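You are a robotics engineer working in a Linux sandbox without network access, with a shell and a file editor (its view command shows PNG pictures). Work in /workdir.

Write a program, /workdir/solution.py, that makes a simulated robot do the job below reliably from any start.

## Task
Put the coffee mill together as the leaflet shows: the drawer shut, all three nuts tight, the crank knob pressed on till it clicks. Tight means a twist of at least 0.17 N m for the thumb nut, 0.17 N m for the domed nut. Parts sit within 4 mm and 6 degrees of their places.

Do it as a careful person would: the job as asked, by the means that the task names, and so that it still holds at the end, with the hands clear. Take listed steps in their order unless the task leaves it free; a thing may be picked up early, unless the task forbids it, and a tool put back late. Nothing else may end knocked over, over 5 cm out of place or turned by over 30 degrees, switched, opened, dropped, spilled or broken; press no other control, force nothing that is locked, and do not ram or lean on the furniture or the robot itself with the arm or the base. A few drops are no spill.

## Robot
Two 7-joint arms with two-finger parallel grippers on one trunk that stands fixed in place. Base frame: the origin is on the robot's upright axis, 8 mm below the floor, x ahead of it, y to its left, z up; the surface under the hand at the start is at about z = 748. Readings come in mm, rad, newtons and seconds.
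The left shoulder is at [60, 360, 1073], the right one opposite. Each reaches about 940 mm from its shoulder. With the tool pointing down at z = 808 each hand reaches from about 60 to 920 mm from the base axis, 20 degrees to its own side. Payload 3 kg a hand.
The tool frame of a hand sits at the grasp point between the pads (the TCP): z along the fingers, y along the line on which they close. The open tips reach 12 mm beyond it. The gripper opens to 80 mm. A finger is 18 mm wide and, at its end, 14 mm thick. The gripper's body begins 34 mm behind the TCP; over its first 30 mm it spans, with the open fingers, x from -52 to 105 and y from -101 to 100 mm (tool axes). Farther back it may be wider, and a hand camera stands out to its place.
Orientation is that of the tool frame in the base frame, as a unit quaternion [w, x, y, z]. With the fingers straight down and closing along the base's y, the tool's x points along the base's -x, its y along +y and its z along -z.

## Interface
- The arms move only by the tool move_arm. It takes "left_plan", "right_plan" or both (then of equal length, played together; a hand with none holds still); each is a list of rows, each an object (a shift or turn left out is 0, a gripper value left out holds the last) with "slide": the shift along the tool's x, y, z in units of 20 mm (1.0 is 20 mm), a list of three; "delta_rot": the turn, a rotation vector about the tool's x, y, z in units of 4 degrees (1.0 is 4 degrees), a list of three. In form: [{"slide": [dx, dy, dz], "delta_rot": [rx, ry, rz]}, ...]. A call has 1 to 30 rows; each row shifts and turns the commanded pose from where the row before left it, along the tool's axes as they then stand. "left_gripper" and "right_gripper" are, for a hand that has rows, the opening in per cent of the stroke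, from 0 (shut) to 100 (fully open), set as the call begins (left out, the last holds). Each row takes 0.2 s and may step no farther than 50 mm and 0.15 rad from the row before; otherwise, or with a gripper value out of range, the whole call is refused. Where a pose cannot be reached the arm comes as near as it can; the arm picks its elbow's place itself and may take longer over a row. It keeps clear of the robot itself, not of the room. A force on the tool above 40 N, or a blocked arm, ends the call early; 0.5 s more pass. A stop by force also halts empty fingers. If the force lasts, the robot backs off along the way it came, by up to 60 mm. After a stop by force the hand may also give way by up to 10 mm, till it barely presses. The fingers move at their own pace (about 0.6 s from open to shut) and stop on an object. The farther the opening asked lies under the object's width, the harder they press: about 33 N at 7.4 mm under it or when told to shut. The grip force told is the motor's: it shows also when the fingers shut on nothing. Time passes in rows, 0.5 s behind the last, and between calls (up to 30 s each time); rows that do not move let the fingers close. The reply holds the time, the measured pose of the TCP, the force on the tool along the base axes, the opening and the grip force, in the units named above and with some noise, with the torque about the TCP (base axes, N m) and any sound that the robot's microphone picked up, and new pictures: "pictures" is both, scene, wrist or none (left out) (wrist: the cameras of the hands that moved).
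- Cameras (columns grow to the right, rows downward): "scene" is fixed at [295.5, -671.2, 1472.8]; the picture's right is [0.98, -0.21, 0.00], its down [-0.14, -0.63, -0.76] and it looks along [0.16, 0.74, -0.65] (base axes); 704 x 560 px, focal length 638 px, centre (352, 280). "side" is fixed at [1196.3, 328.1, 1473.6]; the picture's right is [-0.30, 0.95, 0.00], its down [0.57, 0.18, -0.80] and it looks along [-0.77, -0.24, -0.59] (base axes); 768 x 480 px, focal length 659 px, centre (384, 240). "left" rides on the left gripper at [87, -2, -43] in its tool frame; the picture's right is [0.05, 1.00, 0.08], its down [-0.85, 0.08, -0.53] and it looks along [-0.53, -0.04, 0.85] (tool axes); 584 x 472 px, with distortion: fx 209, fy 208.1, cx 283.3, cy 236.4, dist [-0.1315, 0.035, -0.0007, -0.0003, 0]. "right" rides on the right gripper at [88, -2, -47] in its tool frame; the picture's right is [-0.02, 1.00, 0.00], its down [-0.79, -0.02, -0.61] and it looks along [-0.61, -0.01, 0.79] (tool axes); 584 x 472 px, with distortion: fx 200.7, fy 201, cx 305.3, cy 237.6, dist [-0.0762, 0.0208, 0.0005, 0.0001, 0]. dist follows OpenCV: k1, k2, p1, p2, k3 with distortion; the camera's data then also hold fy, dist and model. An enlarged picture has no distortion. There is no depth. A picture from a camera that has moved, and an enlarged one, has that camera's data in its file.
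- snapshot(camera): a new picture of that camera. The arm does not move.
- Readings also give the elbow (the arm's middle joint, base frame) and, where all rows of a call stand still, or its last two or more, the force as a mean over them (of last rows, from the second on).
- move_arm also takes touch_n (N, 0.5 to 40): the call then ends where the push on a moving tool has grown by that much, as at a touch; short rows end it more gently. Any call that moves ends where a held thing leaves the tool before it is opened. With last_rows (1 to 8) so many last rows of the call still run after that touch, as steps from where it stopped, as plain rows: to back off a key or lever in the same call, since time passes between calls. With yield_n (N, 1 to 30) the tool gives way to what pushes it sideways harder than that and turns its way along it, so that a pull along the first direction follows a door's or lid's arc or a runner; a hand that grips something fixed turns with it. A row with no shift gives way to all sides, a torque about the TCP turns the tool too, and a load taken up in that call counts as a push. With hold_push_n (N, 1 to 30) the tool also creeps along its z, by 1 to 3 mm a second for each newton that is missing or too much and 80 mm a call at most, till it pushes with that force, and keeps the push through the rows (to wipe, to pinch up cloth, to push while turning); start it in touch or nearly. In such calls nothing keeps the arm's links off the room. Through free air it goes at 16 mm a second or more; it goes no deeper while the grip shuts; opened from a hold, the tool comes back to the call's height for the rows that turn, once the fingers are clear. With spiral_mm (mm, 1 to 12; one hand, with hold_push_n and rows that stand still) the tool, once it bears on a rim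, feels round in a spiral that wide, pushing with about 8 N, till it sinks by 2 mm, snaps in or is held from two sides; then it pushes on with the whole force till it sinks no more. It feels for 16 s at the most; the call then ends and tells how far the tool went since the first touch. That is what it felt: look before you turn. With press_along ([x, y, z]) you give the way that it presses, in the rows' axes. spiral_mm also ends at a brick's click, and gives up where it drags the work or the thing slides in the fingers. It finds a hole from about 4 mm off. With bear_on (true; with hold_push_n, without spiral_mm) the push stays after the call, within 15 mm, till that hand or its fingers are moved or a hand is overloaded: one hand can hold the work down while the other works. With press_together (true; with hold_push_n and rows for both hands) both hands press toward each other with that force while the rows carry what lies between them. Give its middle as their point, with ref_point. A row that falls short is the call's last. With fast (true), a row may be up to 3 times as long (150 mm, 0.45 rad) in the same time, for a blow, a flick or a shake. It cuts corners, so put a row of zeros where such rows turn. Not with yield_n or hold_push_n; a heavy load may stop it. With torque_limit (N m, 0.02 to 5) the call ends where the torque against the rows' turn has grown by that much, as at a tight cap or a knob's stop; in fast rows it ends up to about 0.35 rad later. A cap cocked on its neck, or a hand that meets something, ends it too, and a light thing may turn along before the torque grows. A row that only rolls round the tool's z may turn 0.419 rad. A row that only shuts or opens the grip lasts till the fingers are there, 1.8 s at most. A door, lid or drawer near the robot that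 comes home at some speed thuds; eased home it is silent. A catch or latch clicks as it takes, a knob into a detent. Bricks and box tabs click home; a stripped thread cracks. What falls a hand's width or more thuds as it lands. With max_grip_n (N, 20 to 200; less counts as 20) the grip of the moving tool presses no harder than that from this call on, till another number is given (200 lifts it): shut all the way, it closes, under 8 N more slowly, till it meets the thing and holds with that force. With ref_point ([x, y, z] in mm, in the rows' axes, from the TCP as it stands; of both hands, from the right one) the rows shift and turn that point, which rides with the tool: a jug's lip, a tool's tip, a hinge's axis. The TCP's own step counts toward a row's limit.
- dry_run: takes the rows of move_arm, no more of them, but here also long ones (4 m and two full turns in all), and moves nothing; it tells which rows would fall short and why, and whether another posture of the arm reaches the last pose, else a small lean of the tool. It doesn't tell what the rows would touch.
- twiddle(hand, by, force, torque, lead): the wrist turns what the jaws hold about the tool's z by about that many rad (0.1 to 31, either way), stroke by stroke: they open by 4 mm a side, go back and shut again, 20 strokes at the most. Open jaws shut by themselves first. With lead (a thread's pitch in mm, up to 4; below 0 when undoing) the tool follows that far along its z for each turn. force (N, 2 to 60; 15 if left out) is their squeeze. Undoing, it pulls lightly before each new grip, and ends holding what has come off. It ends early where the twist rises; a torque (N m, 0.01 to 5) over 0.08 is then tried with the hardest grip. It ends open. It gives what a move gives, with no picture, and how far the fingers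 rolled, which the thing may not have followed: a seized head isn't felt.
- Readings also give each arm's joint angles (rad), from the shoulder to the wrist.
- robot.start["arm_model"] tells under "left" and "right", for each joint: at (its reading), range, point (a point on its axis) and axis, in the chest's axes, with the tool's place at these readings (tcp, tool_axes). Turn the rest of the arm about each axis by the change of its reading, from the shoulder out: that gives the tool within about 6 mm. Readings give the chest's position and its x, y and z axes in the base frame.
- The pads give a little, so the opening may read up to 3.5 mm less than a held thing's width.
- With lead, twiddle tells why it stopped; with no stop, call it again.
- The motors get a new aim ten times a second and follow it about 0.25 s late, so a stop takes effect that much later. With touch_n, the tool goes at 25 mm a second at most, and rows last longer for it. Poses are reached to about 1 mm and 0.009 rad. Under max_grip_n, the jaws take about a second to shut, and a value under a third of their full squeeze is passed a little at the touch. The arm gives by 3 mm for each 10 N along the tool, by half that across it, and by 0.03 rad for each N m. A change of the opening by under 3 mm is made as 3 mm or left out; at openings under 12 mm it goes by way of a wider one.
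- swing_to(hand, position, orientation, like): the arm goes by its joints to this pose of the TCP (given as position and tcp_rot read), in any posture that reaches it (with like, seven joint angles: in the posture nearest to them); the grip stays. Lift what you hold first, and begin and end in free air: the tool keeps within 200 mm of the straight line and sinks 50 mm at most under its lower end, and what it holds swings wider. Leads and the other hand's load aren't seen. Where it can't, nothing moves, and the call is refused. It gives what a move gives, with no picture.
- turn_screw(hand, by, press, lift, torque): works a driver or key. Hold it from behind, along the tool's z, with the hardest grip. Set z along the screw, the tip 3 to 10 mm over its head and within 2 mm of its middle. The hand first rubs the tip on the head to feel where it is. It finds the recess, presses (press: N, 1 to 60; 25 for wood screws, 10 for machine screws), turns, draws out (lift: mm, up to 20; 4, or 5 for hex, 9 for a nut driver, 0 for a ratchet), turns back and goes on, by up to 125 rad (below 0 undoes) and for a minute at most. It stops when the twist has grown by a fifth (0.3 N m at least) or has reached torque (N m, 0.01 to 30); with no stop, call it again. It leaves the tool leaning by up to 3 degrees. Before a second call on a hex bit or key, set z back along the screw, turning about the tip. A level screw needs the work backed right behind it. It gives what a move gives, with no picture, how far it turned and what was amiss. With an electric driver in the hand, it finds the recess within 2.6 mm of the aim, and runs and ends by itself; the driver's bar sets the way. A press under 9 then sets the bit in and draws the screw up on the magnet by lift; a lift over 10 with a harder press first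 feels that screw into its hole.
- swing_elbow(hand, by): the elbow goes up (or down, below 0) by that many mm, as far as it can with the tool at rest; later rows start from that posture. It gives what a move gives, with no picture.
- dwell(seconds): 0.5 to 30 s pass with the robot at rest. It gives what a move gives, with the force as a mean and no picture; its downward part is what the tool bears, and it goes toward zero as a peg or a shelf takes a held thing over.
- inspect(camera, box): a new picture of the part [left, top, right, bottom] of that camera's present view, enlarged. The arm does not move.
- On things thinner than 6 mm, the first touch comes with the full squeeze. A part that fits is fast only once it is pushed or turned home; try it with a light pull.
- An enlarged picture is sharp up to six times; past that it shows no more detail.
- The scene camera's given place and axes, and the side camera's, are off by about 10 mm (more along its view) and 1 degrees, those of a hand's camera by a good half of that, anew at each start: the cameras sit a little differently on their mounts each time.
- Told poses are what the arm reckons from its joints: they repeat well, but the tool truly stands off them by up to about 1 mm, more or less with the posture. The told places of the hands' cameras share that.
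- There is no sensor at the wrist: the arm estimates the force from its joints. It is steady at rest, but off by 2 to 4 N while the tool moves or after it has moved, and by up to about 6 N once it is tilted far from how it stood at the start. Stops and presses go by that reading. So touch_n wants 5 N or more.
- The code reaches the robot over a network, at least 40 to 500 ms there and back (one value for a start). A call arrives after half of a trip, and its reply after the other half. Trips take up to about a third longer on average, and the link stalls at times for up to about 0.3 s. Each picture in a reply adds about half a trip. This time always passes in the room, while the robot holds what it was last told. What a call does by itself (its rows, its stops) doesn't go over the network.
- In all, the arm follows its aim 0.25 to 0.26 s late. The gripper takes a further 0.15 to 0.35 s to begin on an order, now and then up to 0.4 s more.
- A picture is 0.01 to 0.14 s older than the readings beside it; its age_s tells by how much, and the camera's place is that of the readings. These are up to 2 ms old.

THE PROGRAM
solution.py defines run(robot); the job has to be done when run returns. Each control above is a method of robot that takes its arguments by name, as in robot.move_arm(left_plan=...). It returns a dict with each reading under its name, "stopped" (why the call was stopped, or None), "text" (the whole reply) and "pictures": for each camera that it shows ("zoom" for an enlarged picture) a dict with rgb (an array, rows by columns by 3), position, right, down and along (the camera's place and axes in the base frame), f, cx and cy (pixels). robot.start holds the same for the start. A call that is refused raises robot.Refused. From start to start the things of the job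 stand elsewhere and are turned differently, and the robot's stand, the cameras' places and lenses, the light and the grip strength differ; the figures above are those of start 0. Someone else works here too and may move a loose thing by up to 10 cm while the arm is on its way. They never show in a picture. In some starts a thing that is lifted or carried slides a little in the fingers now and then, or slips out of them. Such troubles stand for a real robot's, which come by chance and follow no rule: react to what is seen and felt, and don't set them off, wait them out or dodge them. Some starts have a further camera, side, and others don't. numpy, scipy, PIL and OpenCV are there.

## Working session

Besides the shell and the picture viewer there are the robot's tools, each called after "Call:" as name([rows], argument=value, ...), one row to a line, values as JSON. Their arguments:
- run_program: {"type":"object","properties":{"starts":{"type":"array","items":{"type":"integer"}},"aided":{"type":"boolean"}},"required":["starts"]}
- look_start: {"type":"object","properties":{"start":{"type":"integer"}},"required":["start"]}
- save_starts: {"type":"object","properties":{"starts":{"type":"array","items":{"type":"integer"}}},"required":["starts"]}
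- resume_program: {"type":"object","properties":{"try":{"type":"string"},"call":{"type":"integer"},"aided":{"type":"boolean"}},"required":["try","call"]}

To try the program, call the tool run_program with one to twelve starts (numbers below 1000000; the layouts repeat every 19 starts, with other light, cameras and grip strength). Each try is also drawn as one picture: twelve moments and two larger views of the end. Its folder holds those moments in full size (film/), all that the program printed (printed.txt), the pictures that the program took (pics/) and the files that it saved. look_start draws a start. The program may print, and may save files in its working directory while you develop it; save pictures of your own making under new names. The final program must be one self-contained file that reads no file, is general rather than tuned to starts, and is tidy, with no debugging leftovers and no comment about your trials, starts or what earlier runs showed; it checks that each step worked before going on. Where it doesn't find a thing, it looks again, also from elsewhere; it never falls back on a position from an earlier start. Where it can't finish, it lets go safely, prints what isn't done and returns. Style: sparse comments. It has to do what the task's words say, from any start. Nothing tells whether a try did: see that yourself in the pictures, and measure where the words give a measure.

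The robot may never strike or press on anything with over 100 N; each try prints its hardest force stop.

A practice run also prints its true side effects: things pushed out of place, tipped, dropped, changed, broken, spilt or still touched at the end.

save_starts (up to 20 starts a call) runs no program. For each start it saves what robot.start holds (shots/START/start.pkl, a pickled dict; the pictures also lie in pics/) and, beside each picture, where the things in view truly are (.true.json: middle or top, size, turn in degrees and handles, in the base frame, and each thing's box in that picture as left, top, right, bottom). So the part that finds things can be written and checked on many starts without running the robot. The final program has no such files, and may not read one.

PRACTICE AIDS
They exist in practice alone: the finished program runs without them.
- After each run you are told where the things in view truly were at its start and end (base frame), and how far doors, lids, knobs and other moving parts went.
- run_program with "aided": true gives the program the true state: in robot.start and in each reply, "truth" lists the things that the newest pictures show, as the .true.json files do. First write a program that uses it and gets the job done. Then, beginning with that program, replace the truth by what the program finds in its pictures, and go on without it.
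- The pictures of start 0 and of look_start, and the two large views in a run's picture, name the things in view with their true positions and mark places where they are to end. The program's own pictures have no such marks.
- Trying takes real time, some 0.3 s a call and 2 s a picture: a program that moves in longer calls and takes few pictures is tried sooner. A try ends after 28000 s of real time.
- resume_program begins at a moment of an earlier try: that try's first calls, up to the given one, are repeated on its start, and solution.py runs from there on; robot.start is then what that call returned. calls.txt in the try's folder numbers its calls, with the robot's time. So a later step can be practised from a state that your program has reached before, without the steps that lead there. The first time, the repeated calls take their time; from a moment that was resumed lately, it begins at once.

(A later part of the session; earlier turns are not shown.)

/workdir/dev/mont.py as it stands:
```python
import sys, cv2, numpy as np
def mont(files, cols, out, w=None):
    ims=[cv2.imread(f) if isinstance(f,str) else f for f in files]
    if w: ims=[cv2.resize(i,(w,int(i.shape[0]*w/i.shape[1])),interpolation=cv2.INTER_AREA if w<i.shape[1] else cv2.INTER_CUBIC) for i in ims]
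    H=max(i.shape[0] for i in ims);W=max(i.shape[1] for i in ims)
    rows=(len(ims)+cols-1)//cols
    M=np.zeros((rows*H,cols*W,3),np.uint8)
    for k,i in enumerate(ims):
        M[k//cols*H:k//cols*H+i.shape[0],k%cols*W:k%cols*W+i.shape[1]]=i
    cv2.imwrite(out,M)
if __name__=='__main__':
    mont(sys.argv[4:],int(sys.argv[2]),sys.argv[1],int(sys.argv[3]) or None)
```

View /workdir/v/a.png

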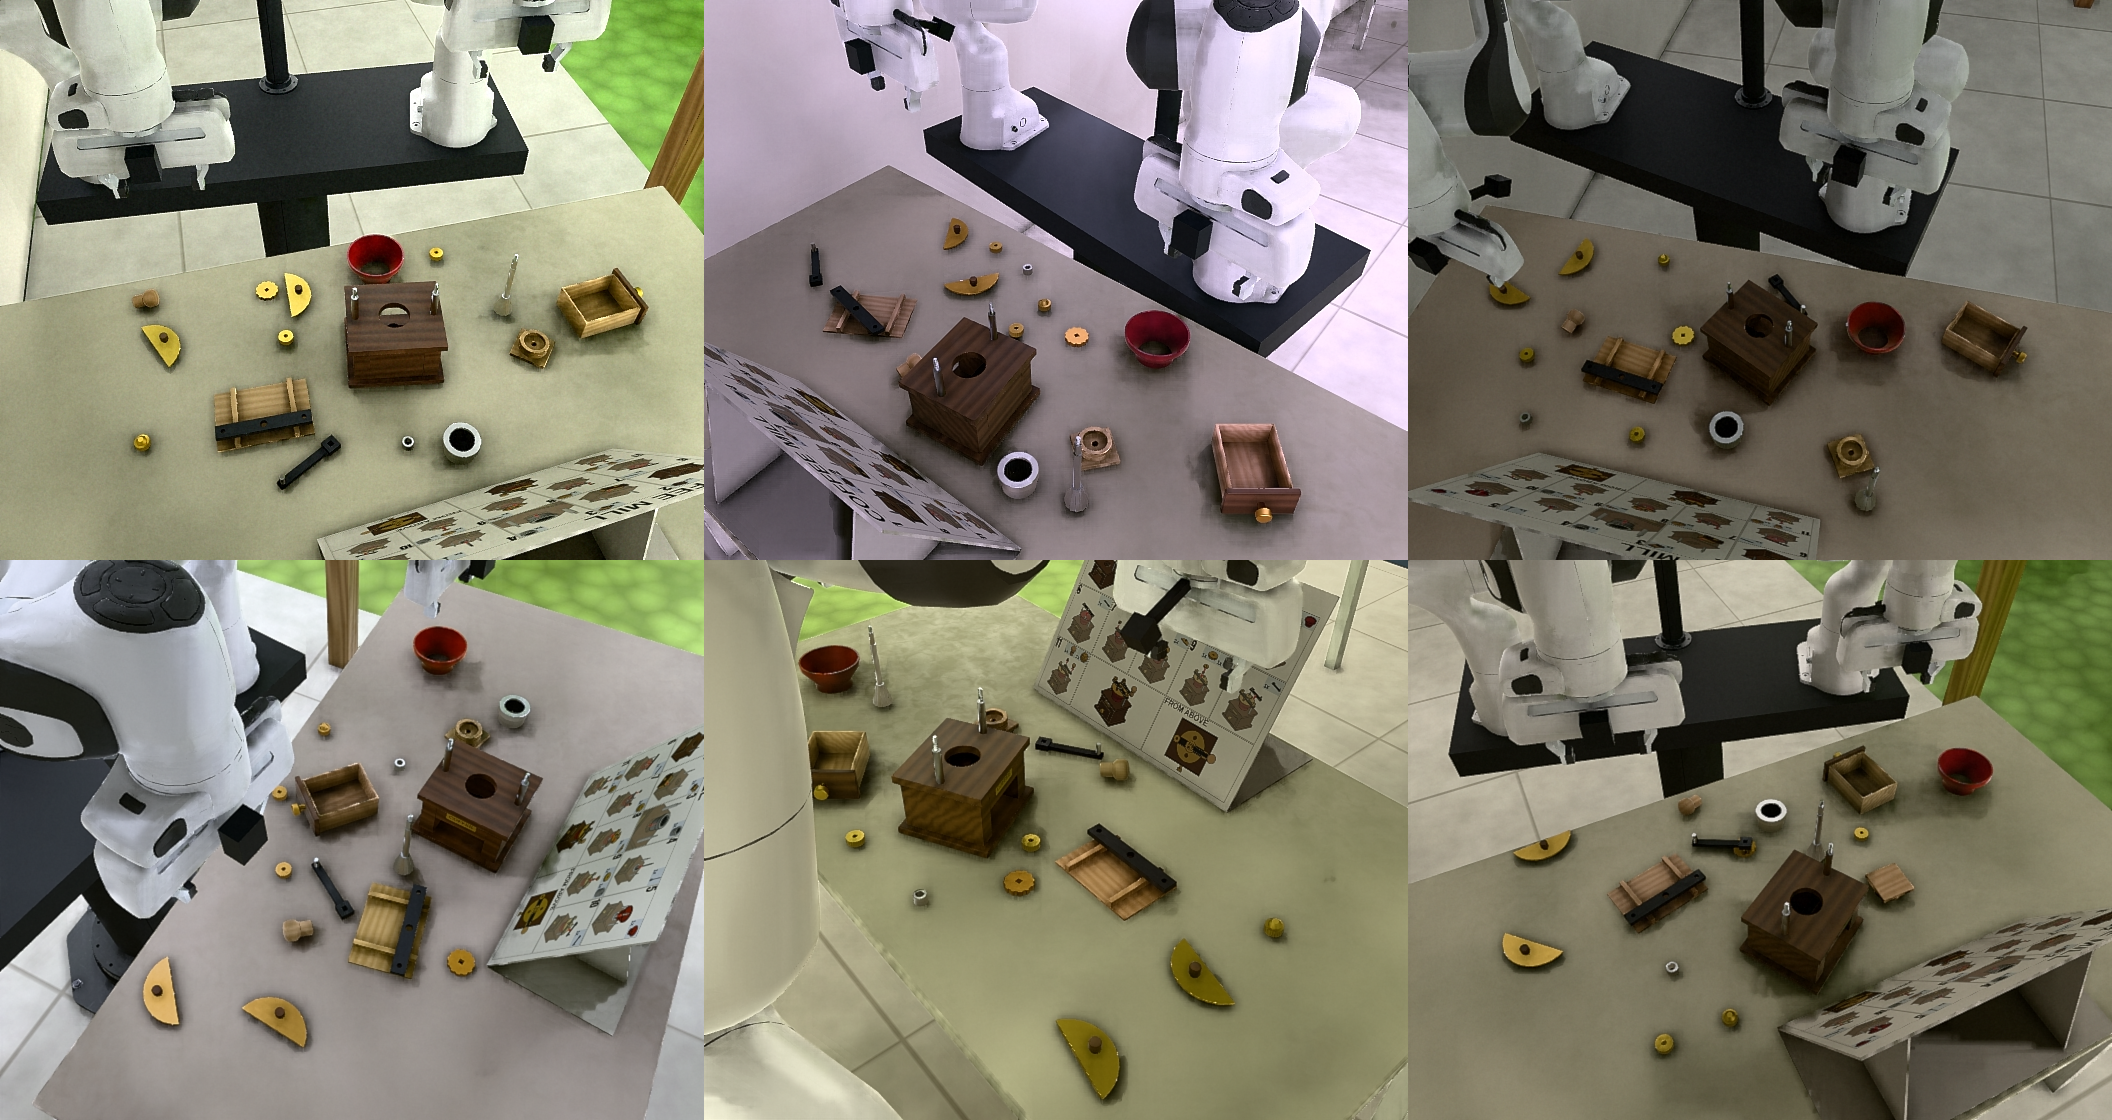

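```bash
cd /workdir; python3 dev/mont.py v/a.png 3 0 shots/{7,8,9,10,11,12}/pics/000_scene.png;  python3 dev/mont.py v/b.png 3 0 shots/{13,14,15,16,17,18}/pics/000_scene.png
cat > solution.py <<'E'
import numpy as np
from scipy.spatial.transform import Rotation as Rot
def run(robot):
    r=robot.swing_to(hand='right',position=[450,-400,1100],orientation=[0,0,1,0])
    print(r['text'])
    R=Rot.from_euler('y',-15,degrees=True)*Rot.from_quat([0,1,0,0])
    q=R.as_quat()
    r=robot.swing_to(hand='left',position=[680,150,1080],orientation=[q[3],q[0],q[1],q[2]])
    print(r['text'])
    r=robot.snapshot(camera='left')
    print(r['text'])
    r=robot.inspect(camera='left',box=[150,80,450,330])
    print(r['text'], {k:(v.shape if k=='rgb' else v) for k,v in r['pictures']['zoom'].items()})
    r=robot.swing_to(hand='left',position=[400,400,1100],orientation=[0,0,1,0])
    for b in ([430,100,700,320],[450,110,600,230],[540,120,690,240],[440,170,590,290],[520,200,670,320]):
        r=robot.inspect(camera='scene',box=b)
    print(r['text'], {k:(v.shape if k=='rgb' else v) for k,v in r['pictures']['zoom'].items()})
E
```

```text
(no output)
```

View /workdir/v/a.png

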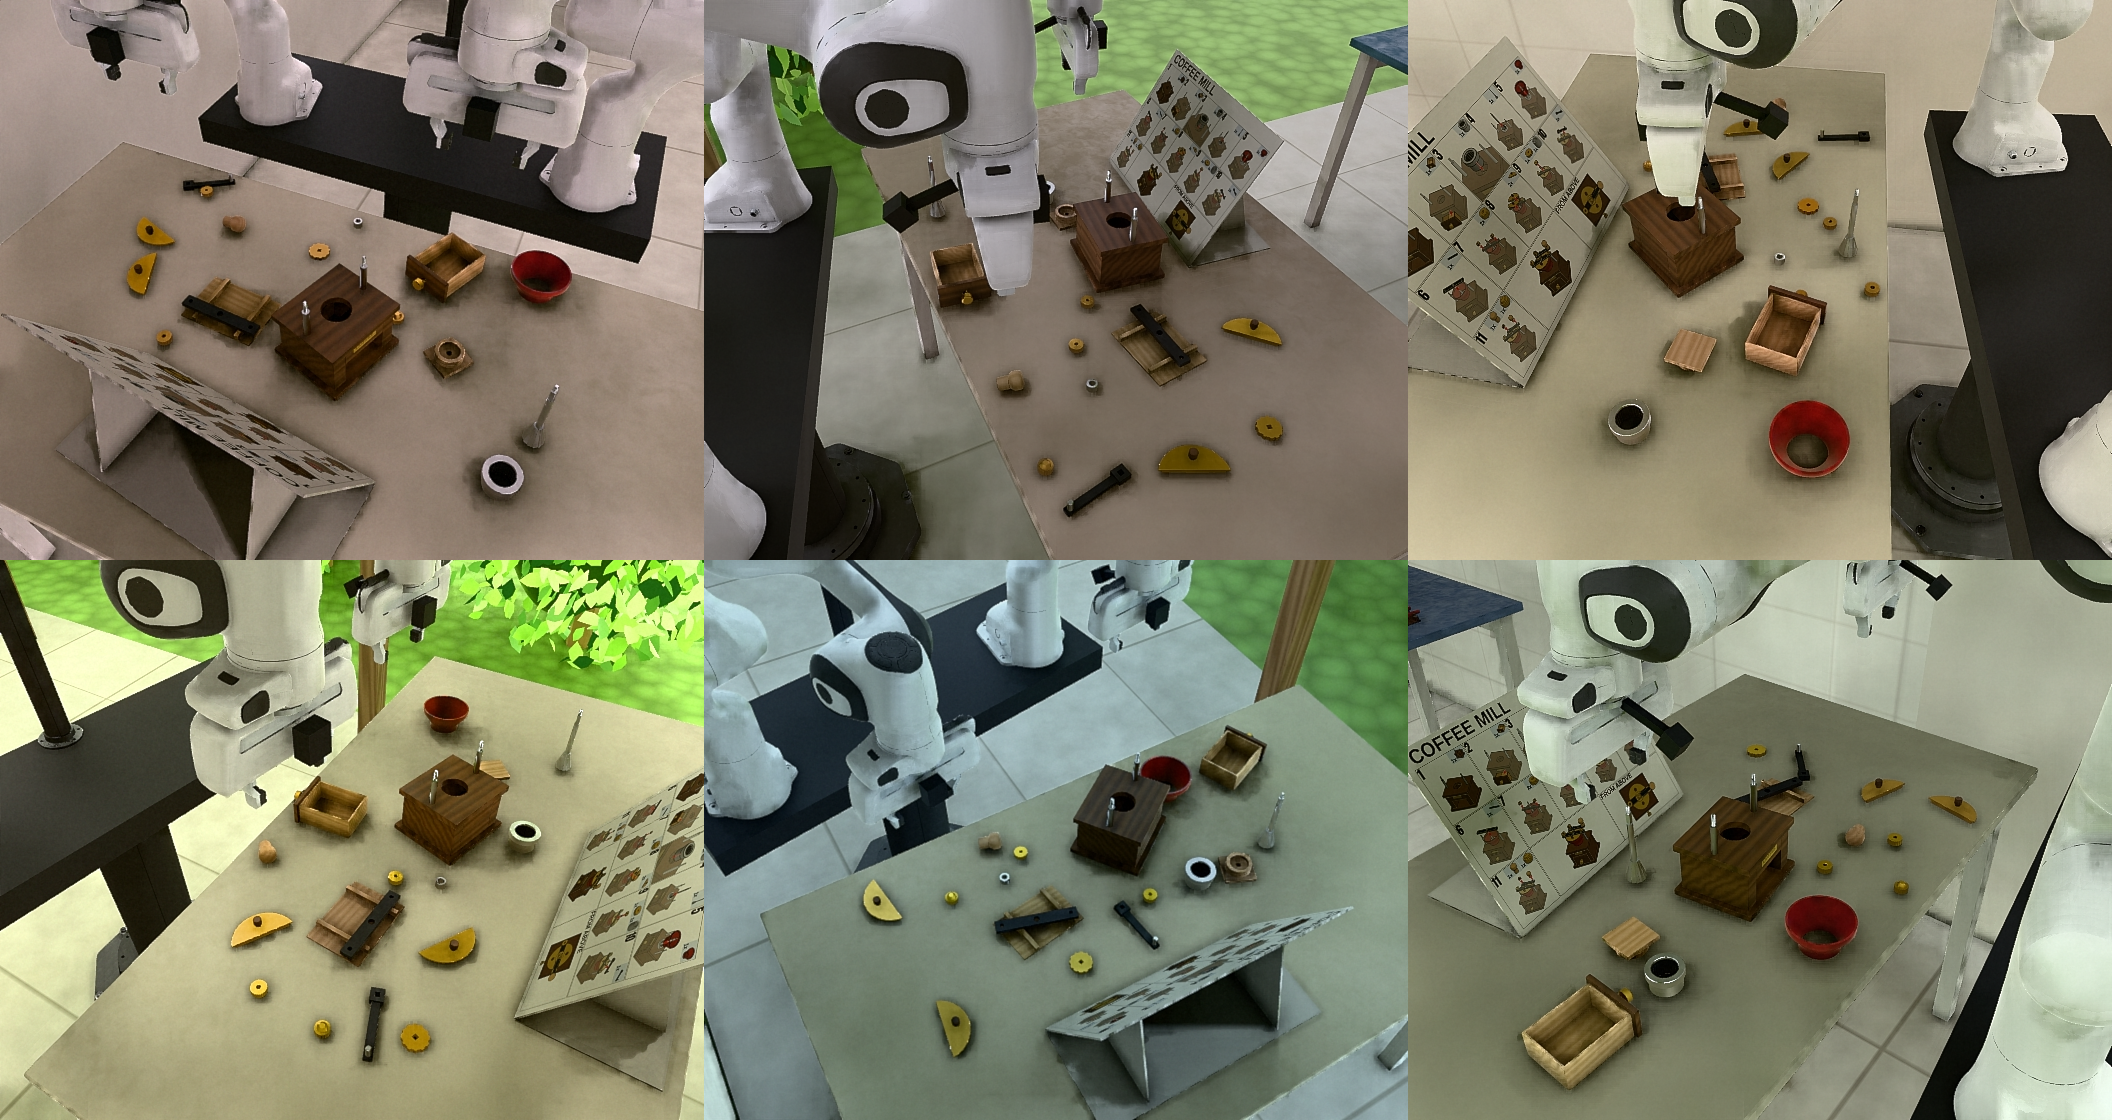

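View /workdir/v/b.png

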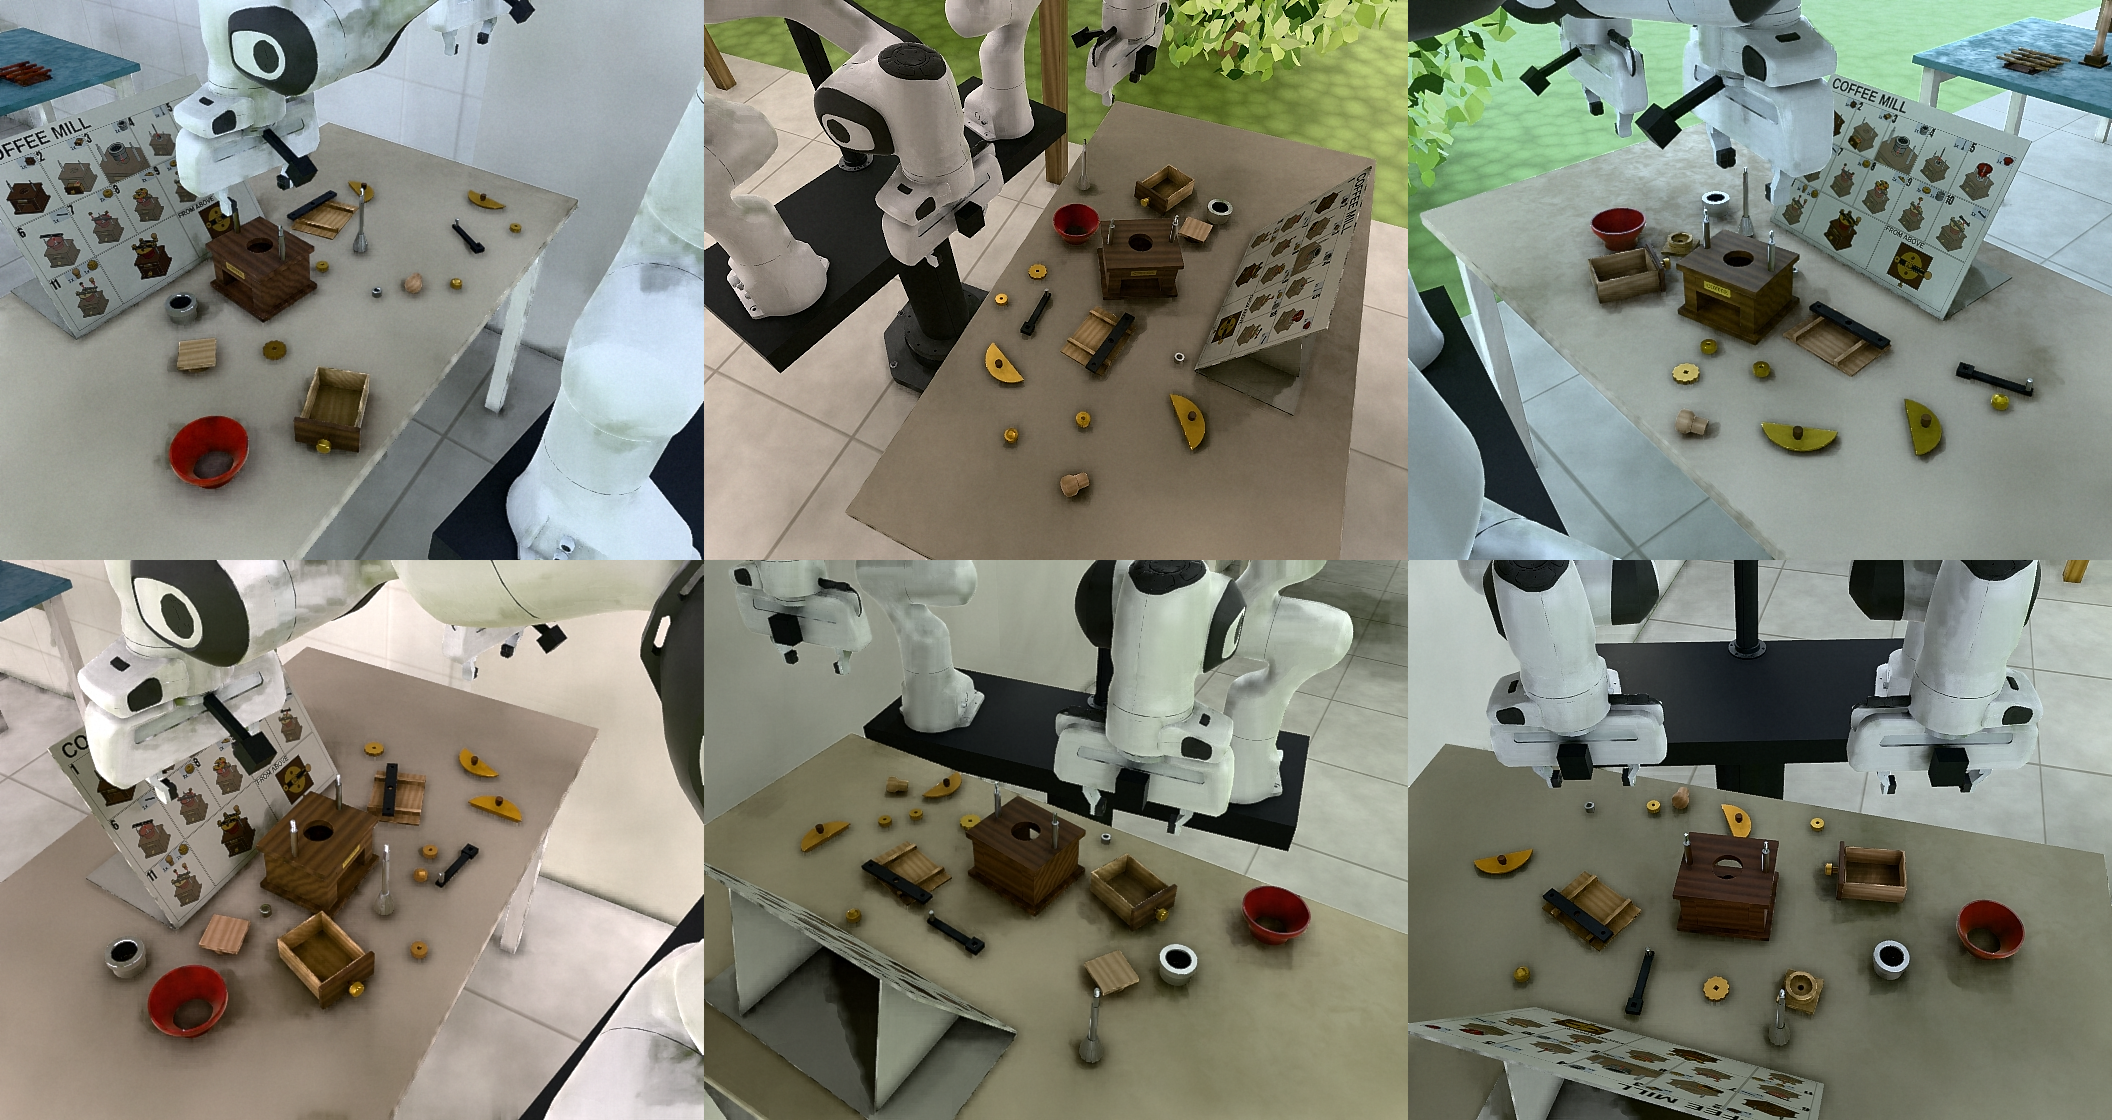

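Call:
run_program(starts=[0])

```text
start 0: the program ran to its end; ended at 9 s after 10 calls; force stops 0; side effects: none; picture: runs/002_start0/film.png
truly, at the start (base frame, mm): mill case middle [518.0, 129.0, 829.0], turned -87.0 degrees; grounds drawer middle [349.0, 480.0, 771.0], turned 56.0 degrees; burr ring middle [494.0, 494.0, 764.0], turned -21.0 degrees; burr spindle middle [474.0, 357.0, 818.0], turned 75.0 degrees; bean hopper middle [331.0, 234.0, 771.0], turned -78.0 degrees; bridge bar middle [586.0, -109.0, 765.0], turned -116.0 degrees; half lid middle [371.0, -138.0, 760.0], turned -104.0 degrees; half lid middle [730.0, -178.0, 760.0], turned -74.0 degrees; spacer sleeve middle [336.0, -11.0, 754.0], turned 142.0 degrees; setting ring middle [647.0, 134.0, 752.0], turned -1.0 degrees; crank arm middle [301.0, 41.0, 760.0], turned -98.0 degrees; thumb nut middle [667.0, 73.0, 754.0], turned 68.0 degrees; thumb nut middle [616.0, -193.0, 754.0], turned 39.0 degrees; domed nut middle [665.0, -218.0, 757.0], turned 74.0 degrees; crank knob middle [476.0, -273.0, 762.0], turned -137.0 degrees; parts rest middle [563.0, -98.0, 754.0], turned -116.0 degrees
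truly, at the end (base frame, mm): mill case middle [518.0, 129.0, 829.0], turned -87.0 degrees; grounds drawer middle [349.0, 480.0, 771.0], turned 56.0 degrees; burr ring middle [494.0, 494.0, 764.0], turned -21.0 degrees; burr spindle middle [474.0, 357.0, 818.0], turned 75.0 degrees; bean hopper middle [331.0, 234.0, 771.0], turned -78.0 degrees; bridge bar middle [586.0, -109.0, 765.0], turned -116.0 degrees; half lid middle [371.0, -138.0, 760.0], turned -104.0 degrees; half lid middle [730.0, -178.0, 760.0], turned -74.0 degrees; spacer sleeve middle [336.0, -11.0, 754.0], turned 142.0 degrees; setting ring middle [647.0, 134.0, 752.0], turned -1.0 degrees; crank arm middle [301.0, 41.0, 760.0], turned -98.0 degrees; thumb nut middle [667.0, 73.0, 754.0], turned 68.0 degrees; thumb nut middle [616.0, -193.0, 754.0], turned 39.0 degrees; domed nut middle [665.0, -218.0, 757.0], turned 74.0 degrees; crank knob middle [476.0, -273.0, 762.0], turned -137.0 degrees; spindle holder middle [489.0, 286.0, 759.0], turned -61.0 degrees
t: 1.7
left_position: [440.0, 298.1, 1126.6]
left_tcp_rot: [0.0, 0.0, 1.0, -0.001]
left_ft_force: [-0.7, -1.6, 0.3]
left_torque: [0.11, -0.02, 0.05]
left_grip_width: 80.0
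left_finger_force: 0.1
left_joint angles: [0.072, -0.543, 0.077, 2.457, 0.044, 1.227, 0.122]
left_elbow: [-33.1, 360.0, 1386.1]
right_position: [449.5, -400.5, 1100.2]
right_tcp_rot: [0.0, 0.0, 1.0, -0.001]
right_ft_force: [-0.8, 0.8, -0.8]
right_torque: [0.06, -0.01, -0.03]
right_grip_width: 80.0
right_finger_force: 0.0
right_joint angles: [-0.108, -0.503, 0.003, 2.498, 0.0, 1.148, -0.105]
right_elbow: [-20.0, -351.0, 1389.9]
chest position: [-0.3, 0.1, 1072.9]
chest axes: [[1.0, -0.0002, 0.0001], [0.0002, 1.0, 0.0], [-0.0001, 0.0, 1.0]]
t: 3.9
left_position: [679.8, 149.4, 1080.3]
left_tcp_rot: [0.129, -0.001, 0.992, 0.001]
left_ft_force: [-0.5, -0.7, 0.1]
left_torque: [-0.03, 0.04, 0.28]
left_grip_width: 80.0
left_finger_force: 0.0
left_joint angles: [0.375, 0.194, -0.033, 1.866, -0.108, 0.843, 0.407]
left_elbow: [192.9, 310.1, 1367.0]
right_position: [449.8, -400.7, 1100.0]
right_tcp_rot: [0.0, 0.0, 1.0, 0.001]
right_ft_force: [-1.1, -1.1, 0.4]
right_torque: [0.08, -0.2, -0.01]
right_grip_width: 80.0
right_finger_force: 0.1
right_joint angles: [-0.106, -0.503, 0.002, 2.498, 0.002, 1.147, -0.106]
right_elbow: [-20.0, -351.0, 1389.9]
chest position: [-0.1, 0.0, 1072.9]
chest axes: [[1.0, -0.0002, 0.0001], [0.0002, 1.0, 0.0001], [-0.0001, -0.0001, 1.0]]
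taken
1.68 times; it has an f, cx and cy of its own {'position': array([ 585.9,  147.9, 1099.1]), 'right': array([-0.0276,  0.9958, -0.0867]), 'down': array([0.6836, 0.0821, 0.7252]), 'along': array([ 0.7293, -0.0393, -0.683 ]), 'f': 351.1, 'cx': 258.1, 'cy': 299.0, 'age_s': 0.038, 'rgb': (475, 584, 3)}
4.67 times; it has an f, cx and cy of its own {'position': array([ 295.5, -671.2, 1472.8]), 'right': array([ 0.9772, -0.2122,  0.    ]), 'down': array([-0.1378, -0.6348, -0.7603]), 'along': array([ 0.1613,  0.743 , -0.6496]), 'f': 2978.8, 'cx': -782.0, 'cy': 373.3, 'age_s': 0.03, 'rgb': (560, 704, 3)}
```

```bash
cd /workdir; ls runs/002_start0 runs/002_start0/*/; cat runs/002_start0/calls.txt; python3 dev/mont.py v/a.png 3 0 runs/002_start0/pics/*zoom*.png
```

```text
runs/002_start0:
calls.txt
film
film.png
pics
printed.txt
solution.py

runs/002_start0/film/:
00_0s.png
01_0s.png
02_0s.png
03_7s.png
04_7s.png
05_7s.png
06_7s.png
07_7s.png
08_7s.png
09_9s.png
10_9s.png
11_9s.png

runs/002_start0/pics/:
000_left.json
000_left.png
000_right.json
000_right.png
000_scene.json
000_scene.png
000_side.json
000_side.png
003_left.json
003_left.png
004_zoom.json
004_zoom.png
007_zoom.json
007_zoom.png
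008_zoom.json
008_zoom.png
009_zoom.json
009_zoom.png
010_zoom.json
010_zoom.png
011_zoom.json
011_zoom.png
1 1.7 s swing_to
2 3.9 s swing_to
3 4.1 s snapshot
4 4.5 s inspect
5 7.0 s swing_to
6 7.2 s inspect
7 7.6 s inspect
8 8.0 s inspect
9 8.4 s inspect
10 8.8 s inspect
```

View /workdir/v/a.png

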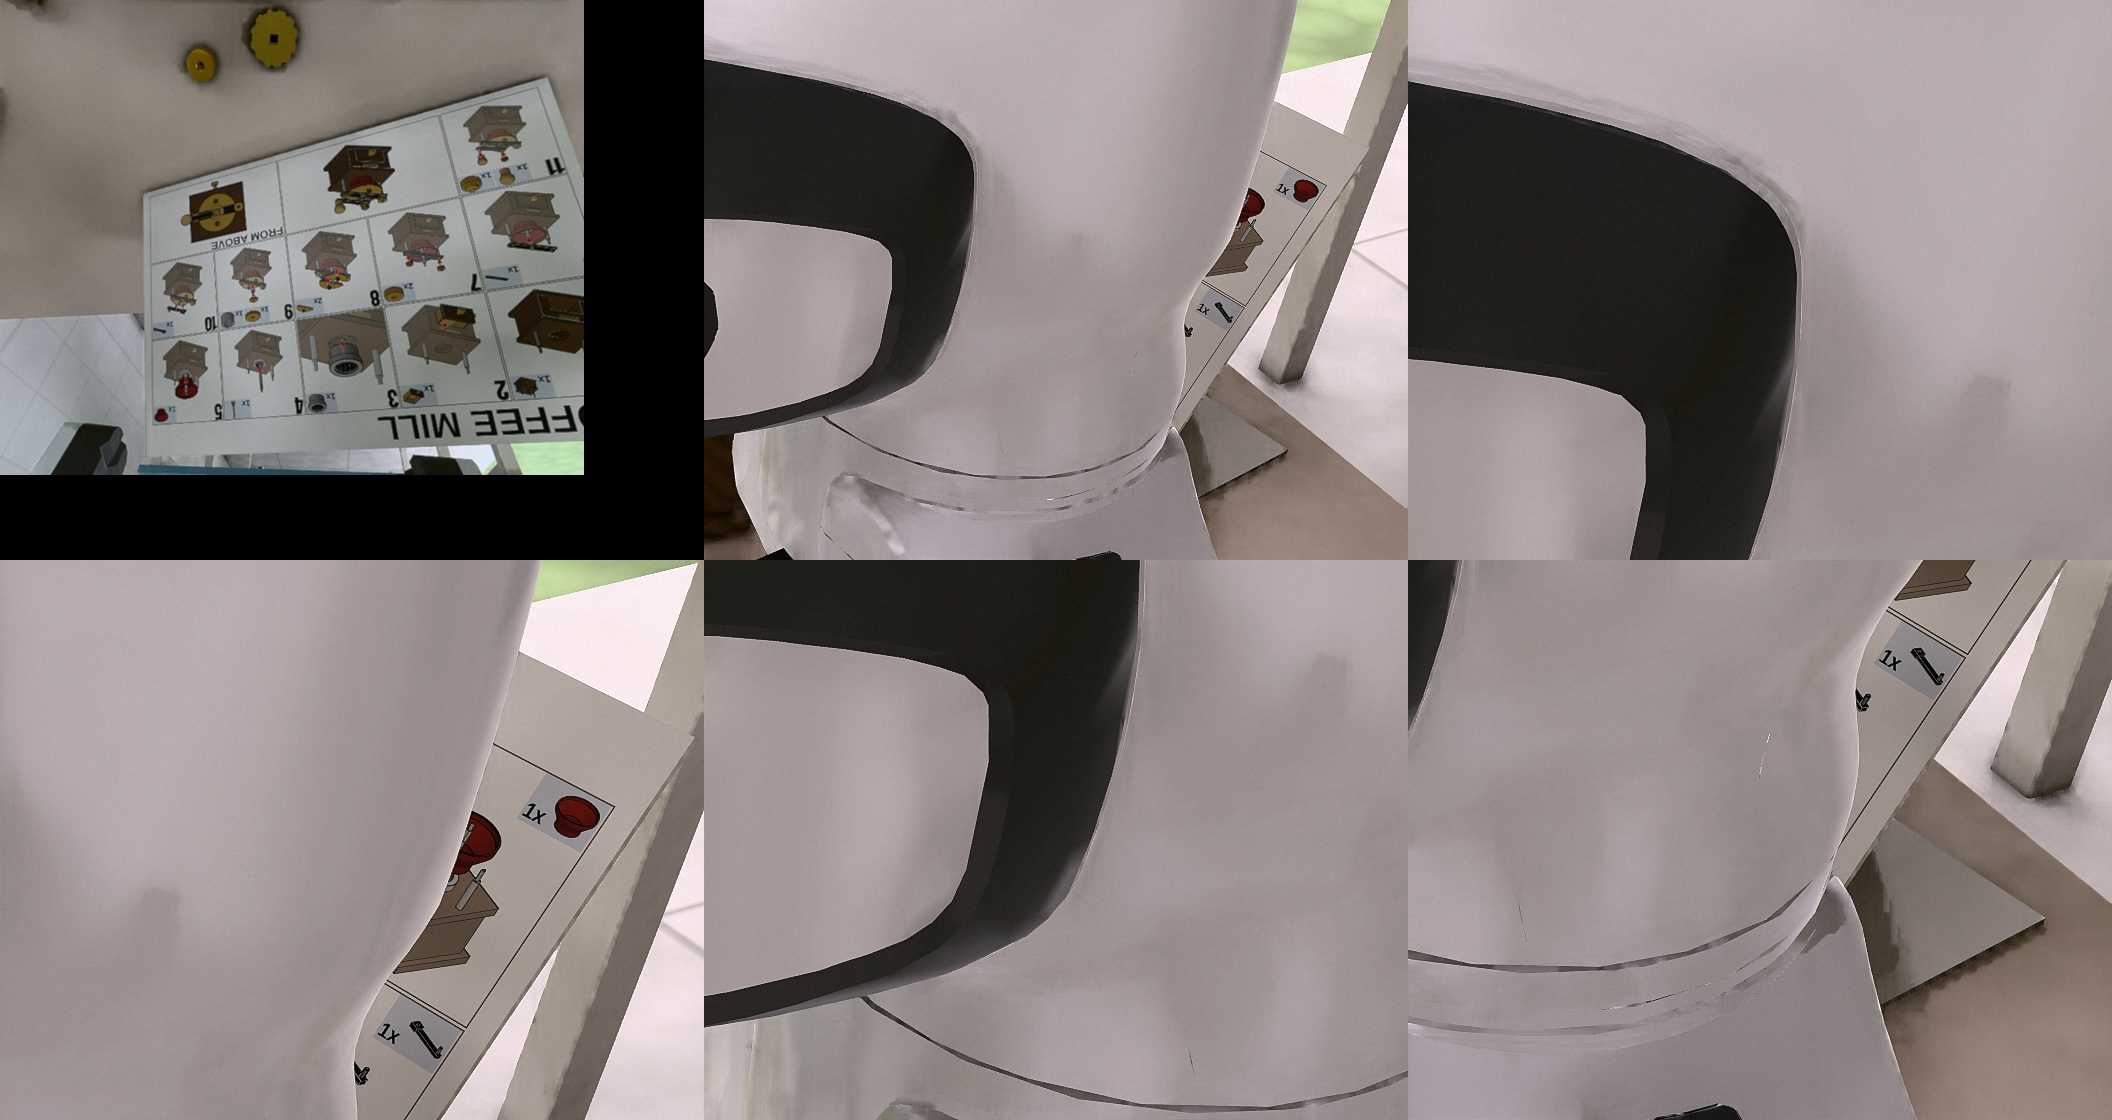

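View /workdir/runs/002_start0/film.png

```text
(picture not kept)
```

```bash
cd /workdir; cat > solution.py <<'E'
import numpy as np
from scipy.spatial.transform import Rotation as Rot
def run(robot):
    r=robot.swing_to(hand='right',position=[450,-400,1100],orientation=[0,0,1,0])
    R=Rot.from_euler('z',15,degrees=True)*Rot.from_euler('y',-20,degrees=True)*Rot.from_quat([0,1,0,0])
    q=R.as_quat()
    r=robot.swing_to(hand='left',position=[690,185,1050],orientation=[q[3],q[0],q[1],q[2]])
    r=robot.snapshot(camera='left')
    for y in (110,175,240):
        for x in (130,210,290,370):
            r=robot.inspect(camera='left',box=[x,y,x+100,y+80])
E
```

```text
(no output)
```

Call:
run_program(starts=[0], aided=true)

```text
start 0: the program ran to its end; ended at 9 s after 15 calls; force stops 0; side effects: none; picture: runs/003_start0/film.png
truly, at the start (base frame, mm): mill case middle [518.0, 129.0, 829.0], turned -87.0 degrees; grounds drawer middle [349.0, 480.0, 771.0], turned 56.0 degrees; burr ring middle [494.0, 494.0, 764.0], turned -21.0 degrees; burr spindle middle [474.0, 357.0, 818.0], turned 75.0 degrees; bean hopper middle [331.0, 234.0, 771.0], turned -78.0 degrees; bridge bar middle [586.0, -109.0, 765.0], turned -116.0 degrees; half lid middle [371.0, -138.0, 760.0], turned -104.0 degrees; half lid middle [730.0, -178.0, 760.0], turned -74.0 degrees; spacer sleeve middle [336.0, -11.0, 754.0], turned 142.0 degrees; setting ring middle [647.0, 134.0, 752.0], turned -1.0 degrees; crank arm middle [301.0, 41.0, 760.0], turned -98.0 degrees; thumb nut middle [667.0, 73.0, 754.0], turned 68.0 degrees; thumb nut middle [616.0, -193.0, 754.0], turned 39.0 degrees; domed nut middle [665.0, -218.0, 757.0], turned 74.0 degrees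; crank knob middle [476.0, -273.0, 762.0], turned -137.0 degrees; parts rest middle [563.0, -98.0, 754.0], turned -116.0 degrees
truly, at the end (base frame, mm): mill case middle [518.0, 129.0, 829.0], turned -87.0 degrees; grounds drawer middle [349.0, 480.0, 771.0], turned 56.0 degrees; burr ring middle [494.0, 494.0, 764.0], turned -21.0 degrees; burr spindle middle [474.0, 357.0, 818.0], turned 75.0 degrees; bean hopper middle [331.0, 234.0, 771.0], turned -78.0 degrees; bridge bar middle [586.0, -109.0, 765.0], turned -116.0 degrees; half lid middle [371.0, -138.0, 760.0], turned -104.0 degrees; half lid middle [730.0, -178.0, 760.0], turned -74.0 degrees; spacer sleeve middle [336.0, -11.0, 754.0], turned 142.0 degrees; setting ring middle [647.0, 134.0, 752.0], turned -1.0 degrees; crank arm middle [301.0, 41.0, 760.0], turned -98.0 degrees; thumb nut middle [667.0, 73.0, 754.0], turned 68.0 degrees; thumb nut middle [616.0, -193.0, 754.0], turned 39.0 degrees; domed nut middle [665.0, -218.0, 757.0], turned 74.0 degrees; crank knob middle [476.0, -273.0, 762.0], turned -137.0 degrees; leaflet middle [815.0, 209.0, 872.0], turned -70.0 degrees
```

```bash
cd /workdir; d=$(ls -d runs/* | tail -1); python3 dev/mont.py v/a.png 4 0 $d/pics/*zoom*.png; python3 -c "
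import cv2
a=cv2.imread('v/a.png'); cv2.imwrite('v/a.png',cv2.convertScaleAbs(a[::-1,::-1],alpha=1.6))"
```

```text
(no output)
```

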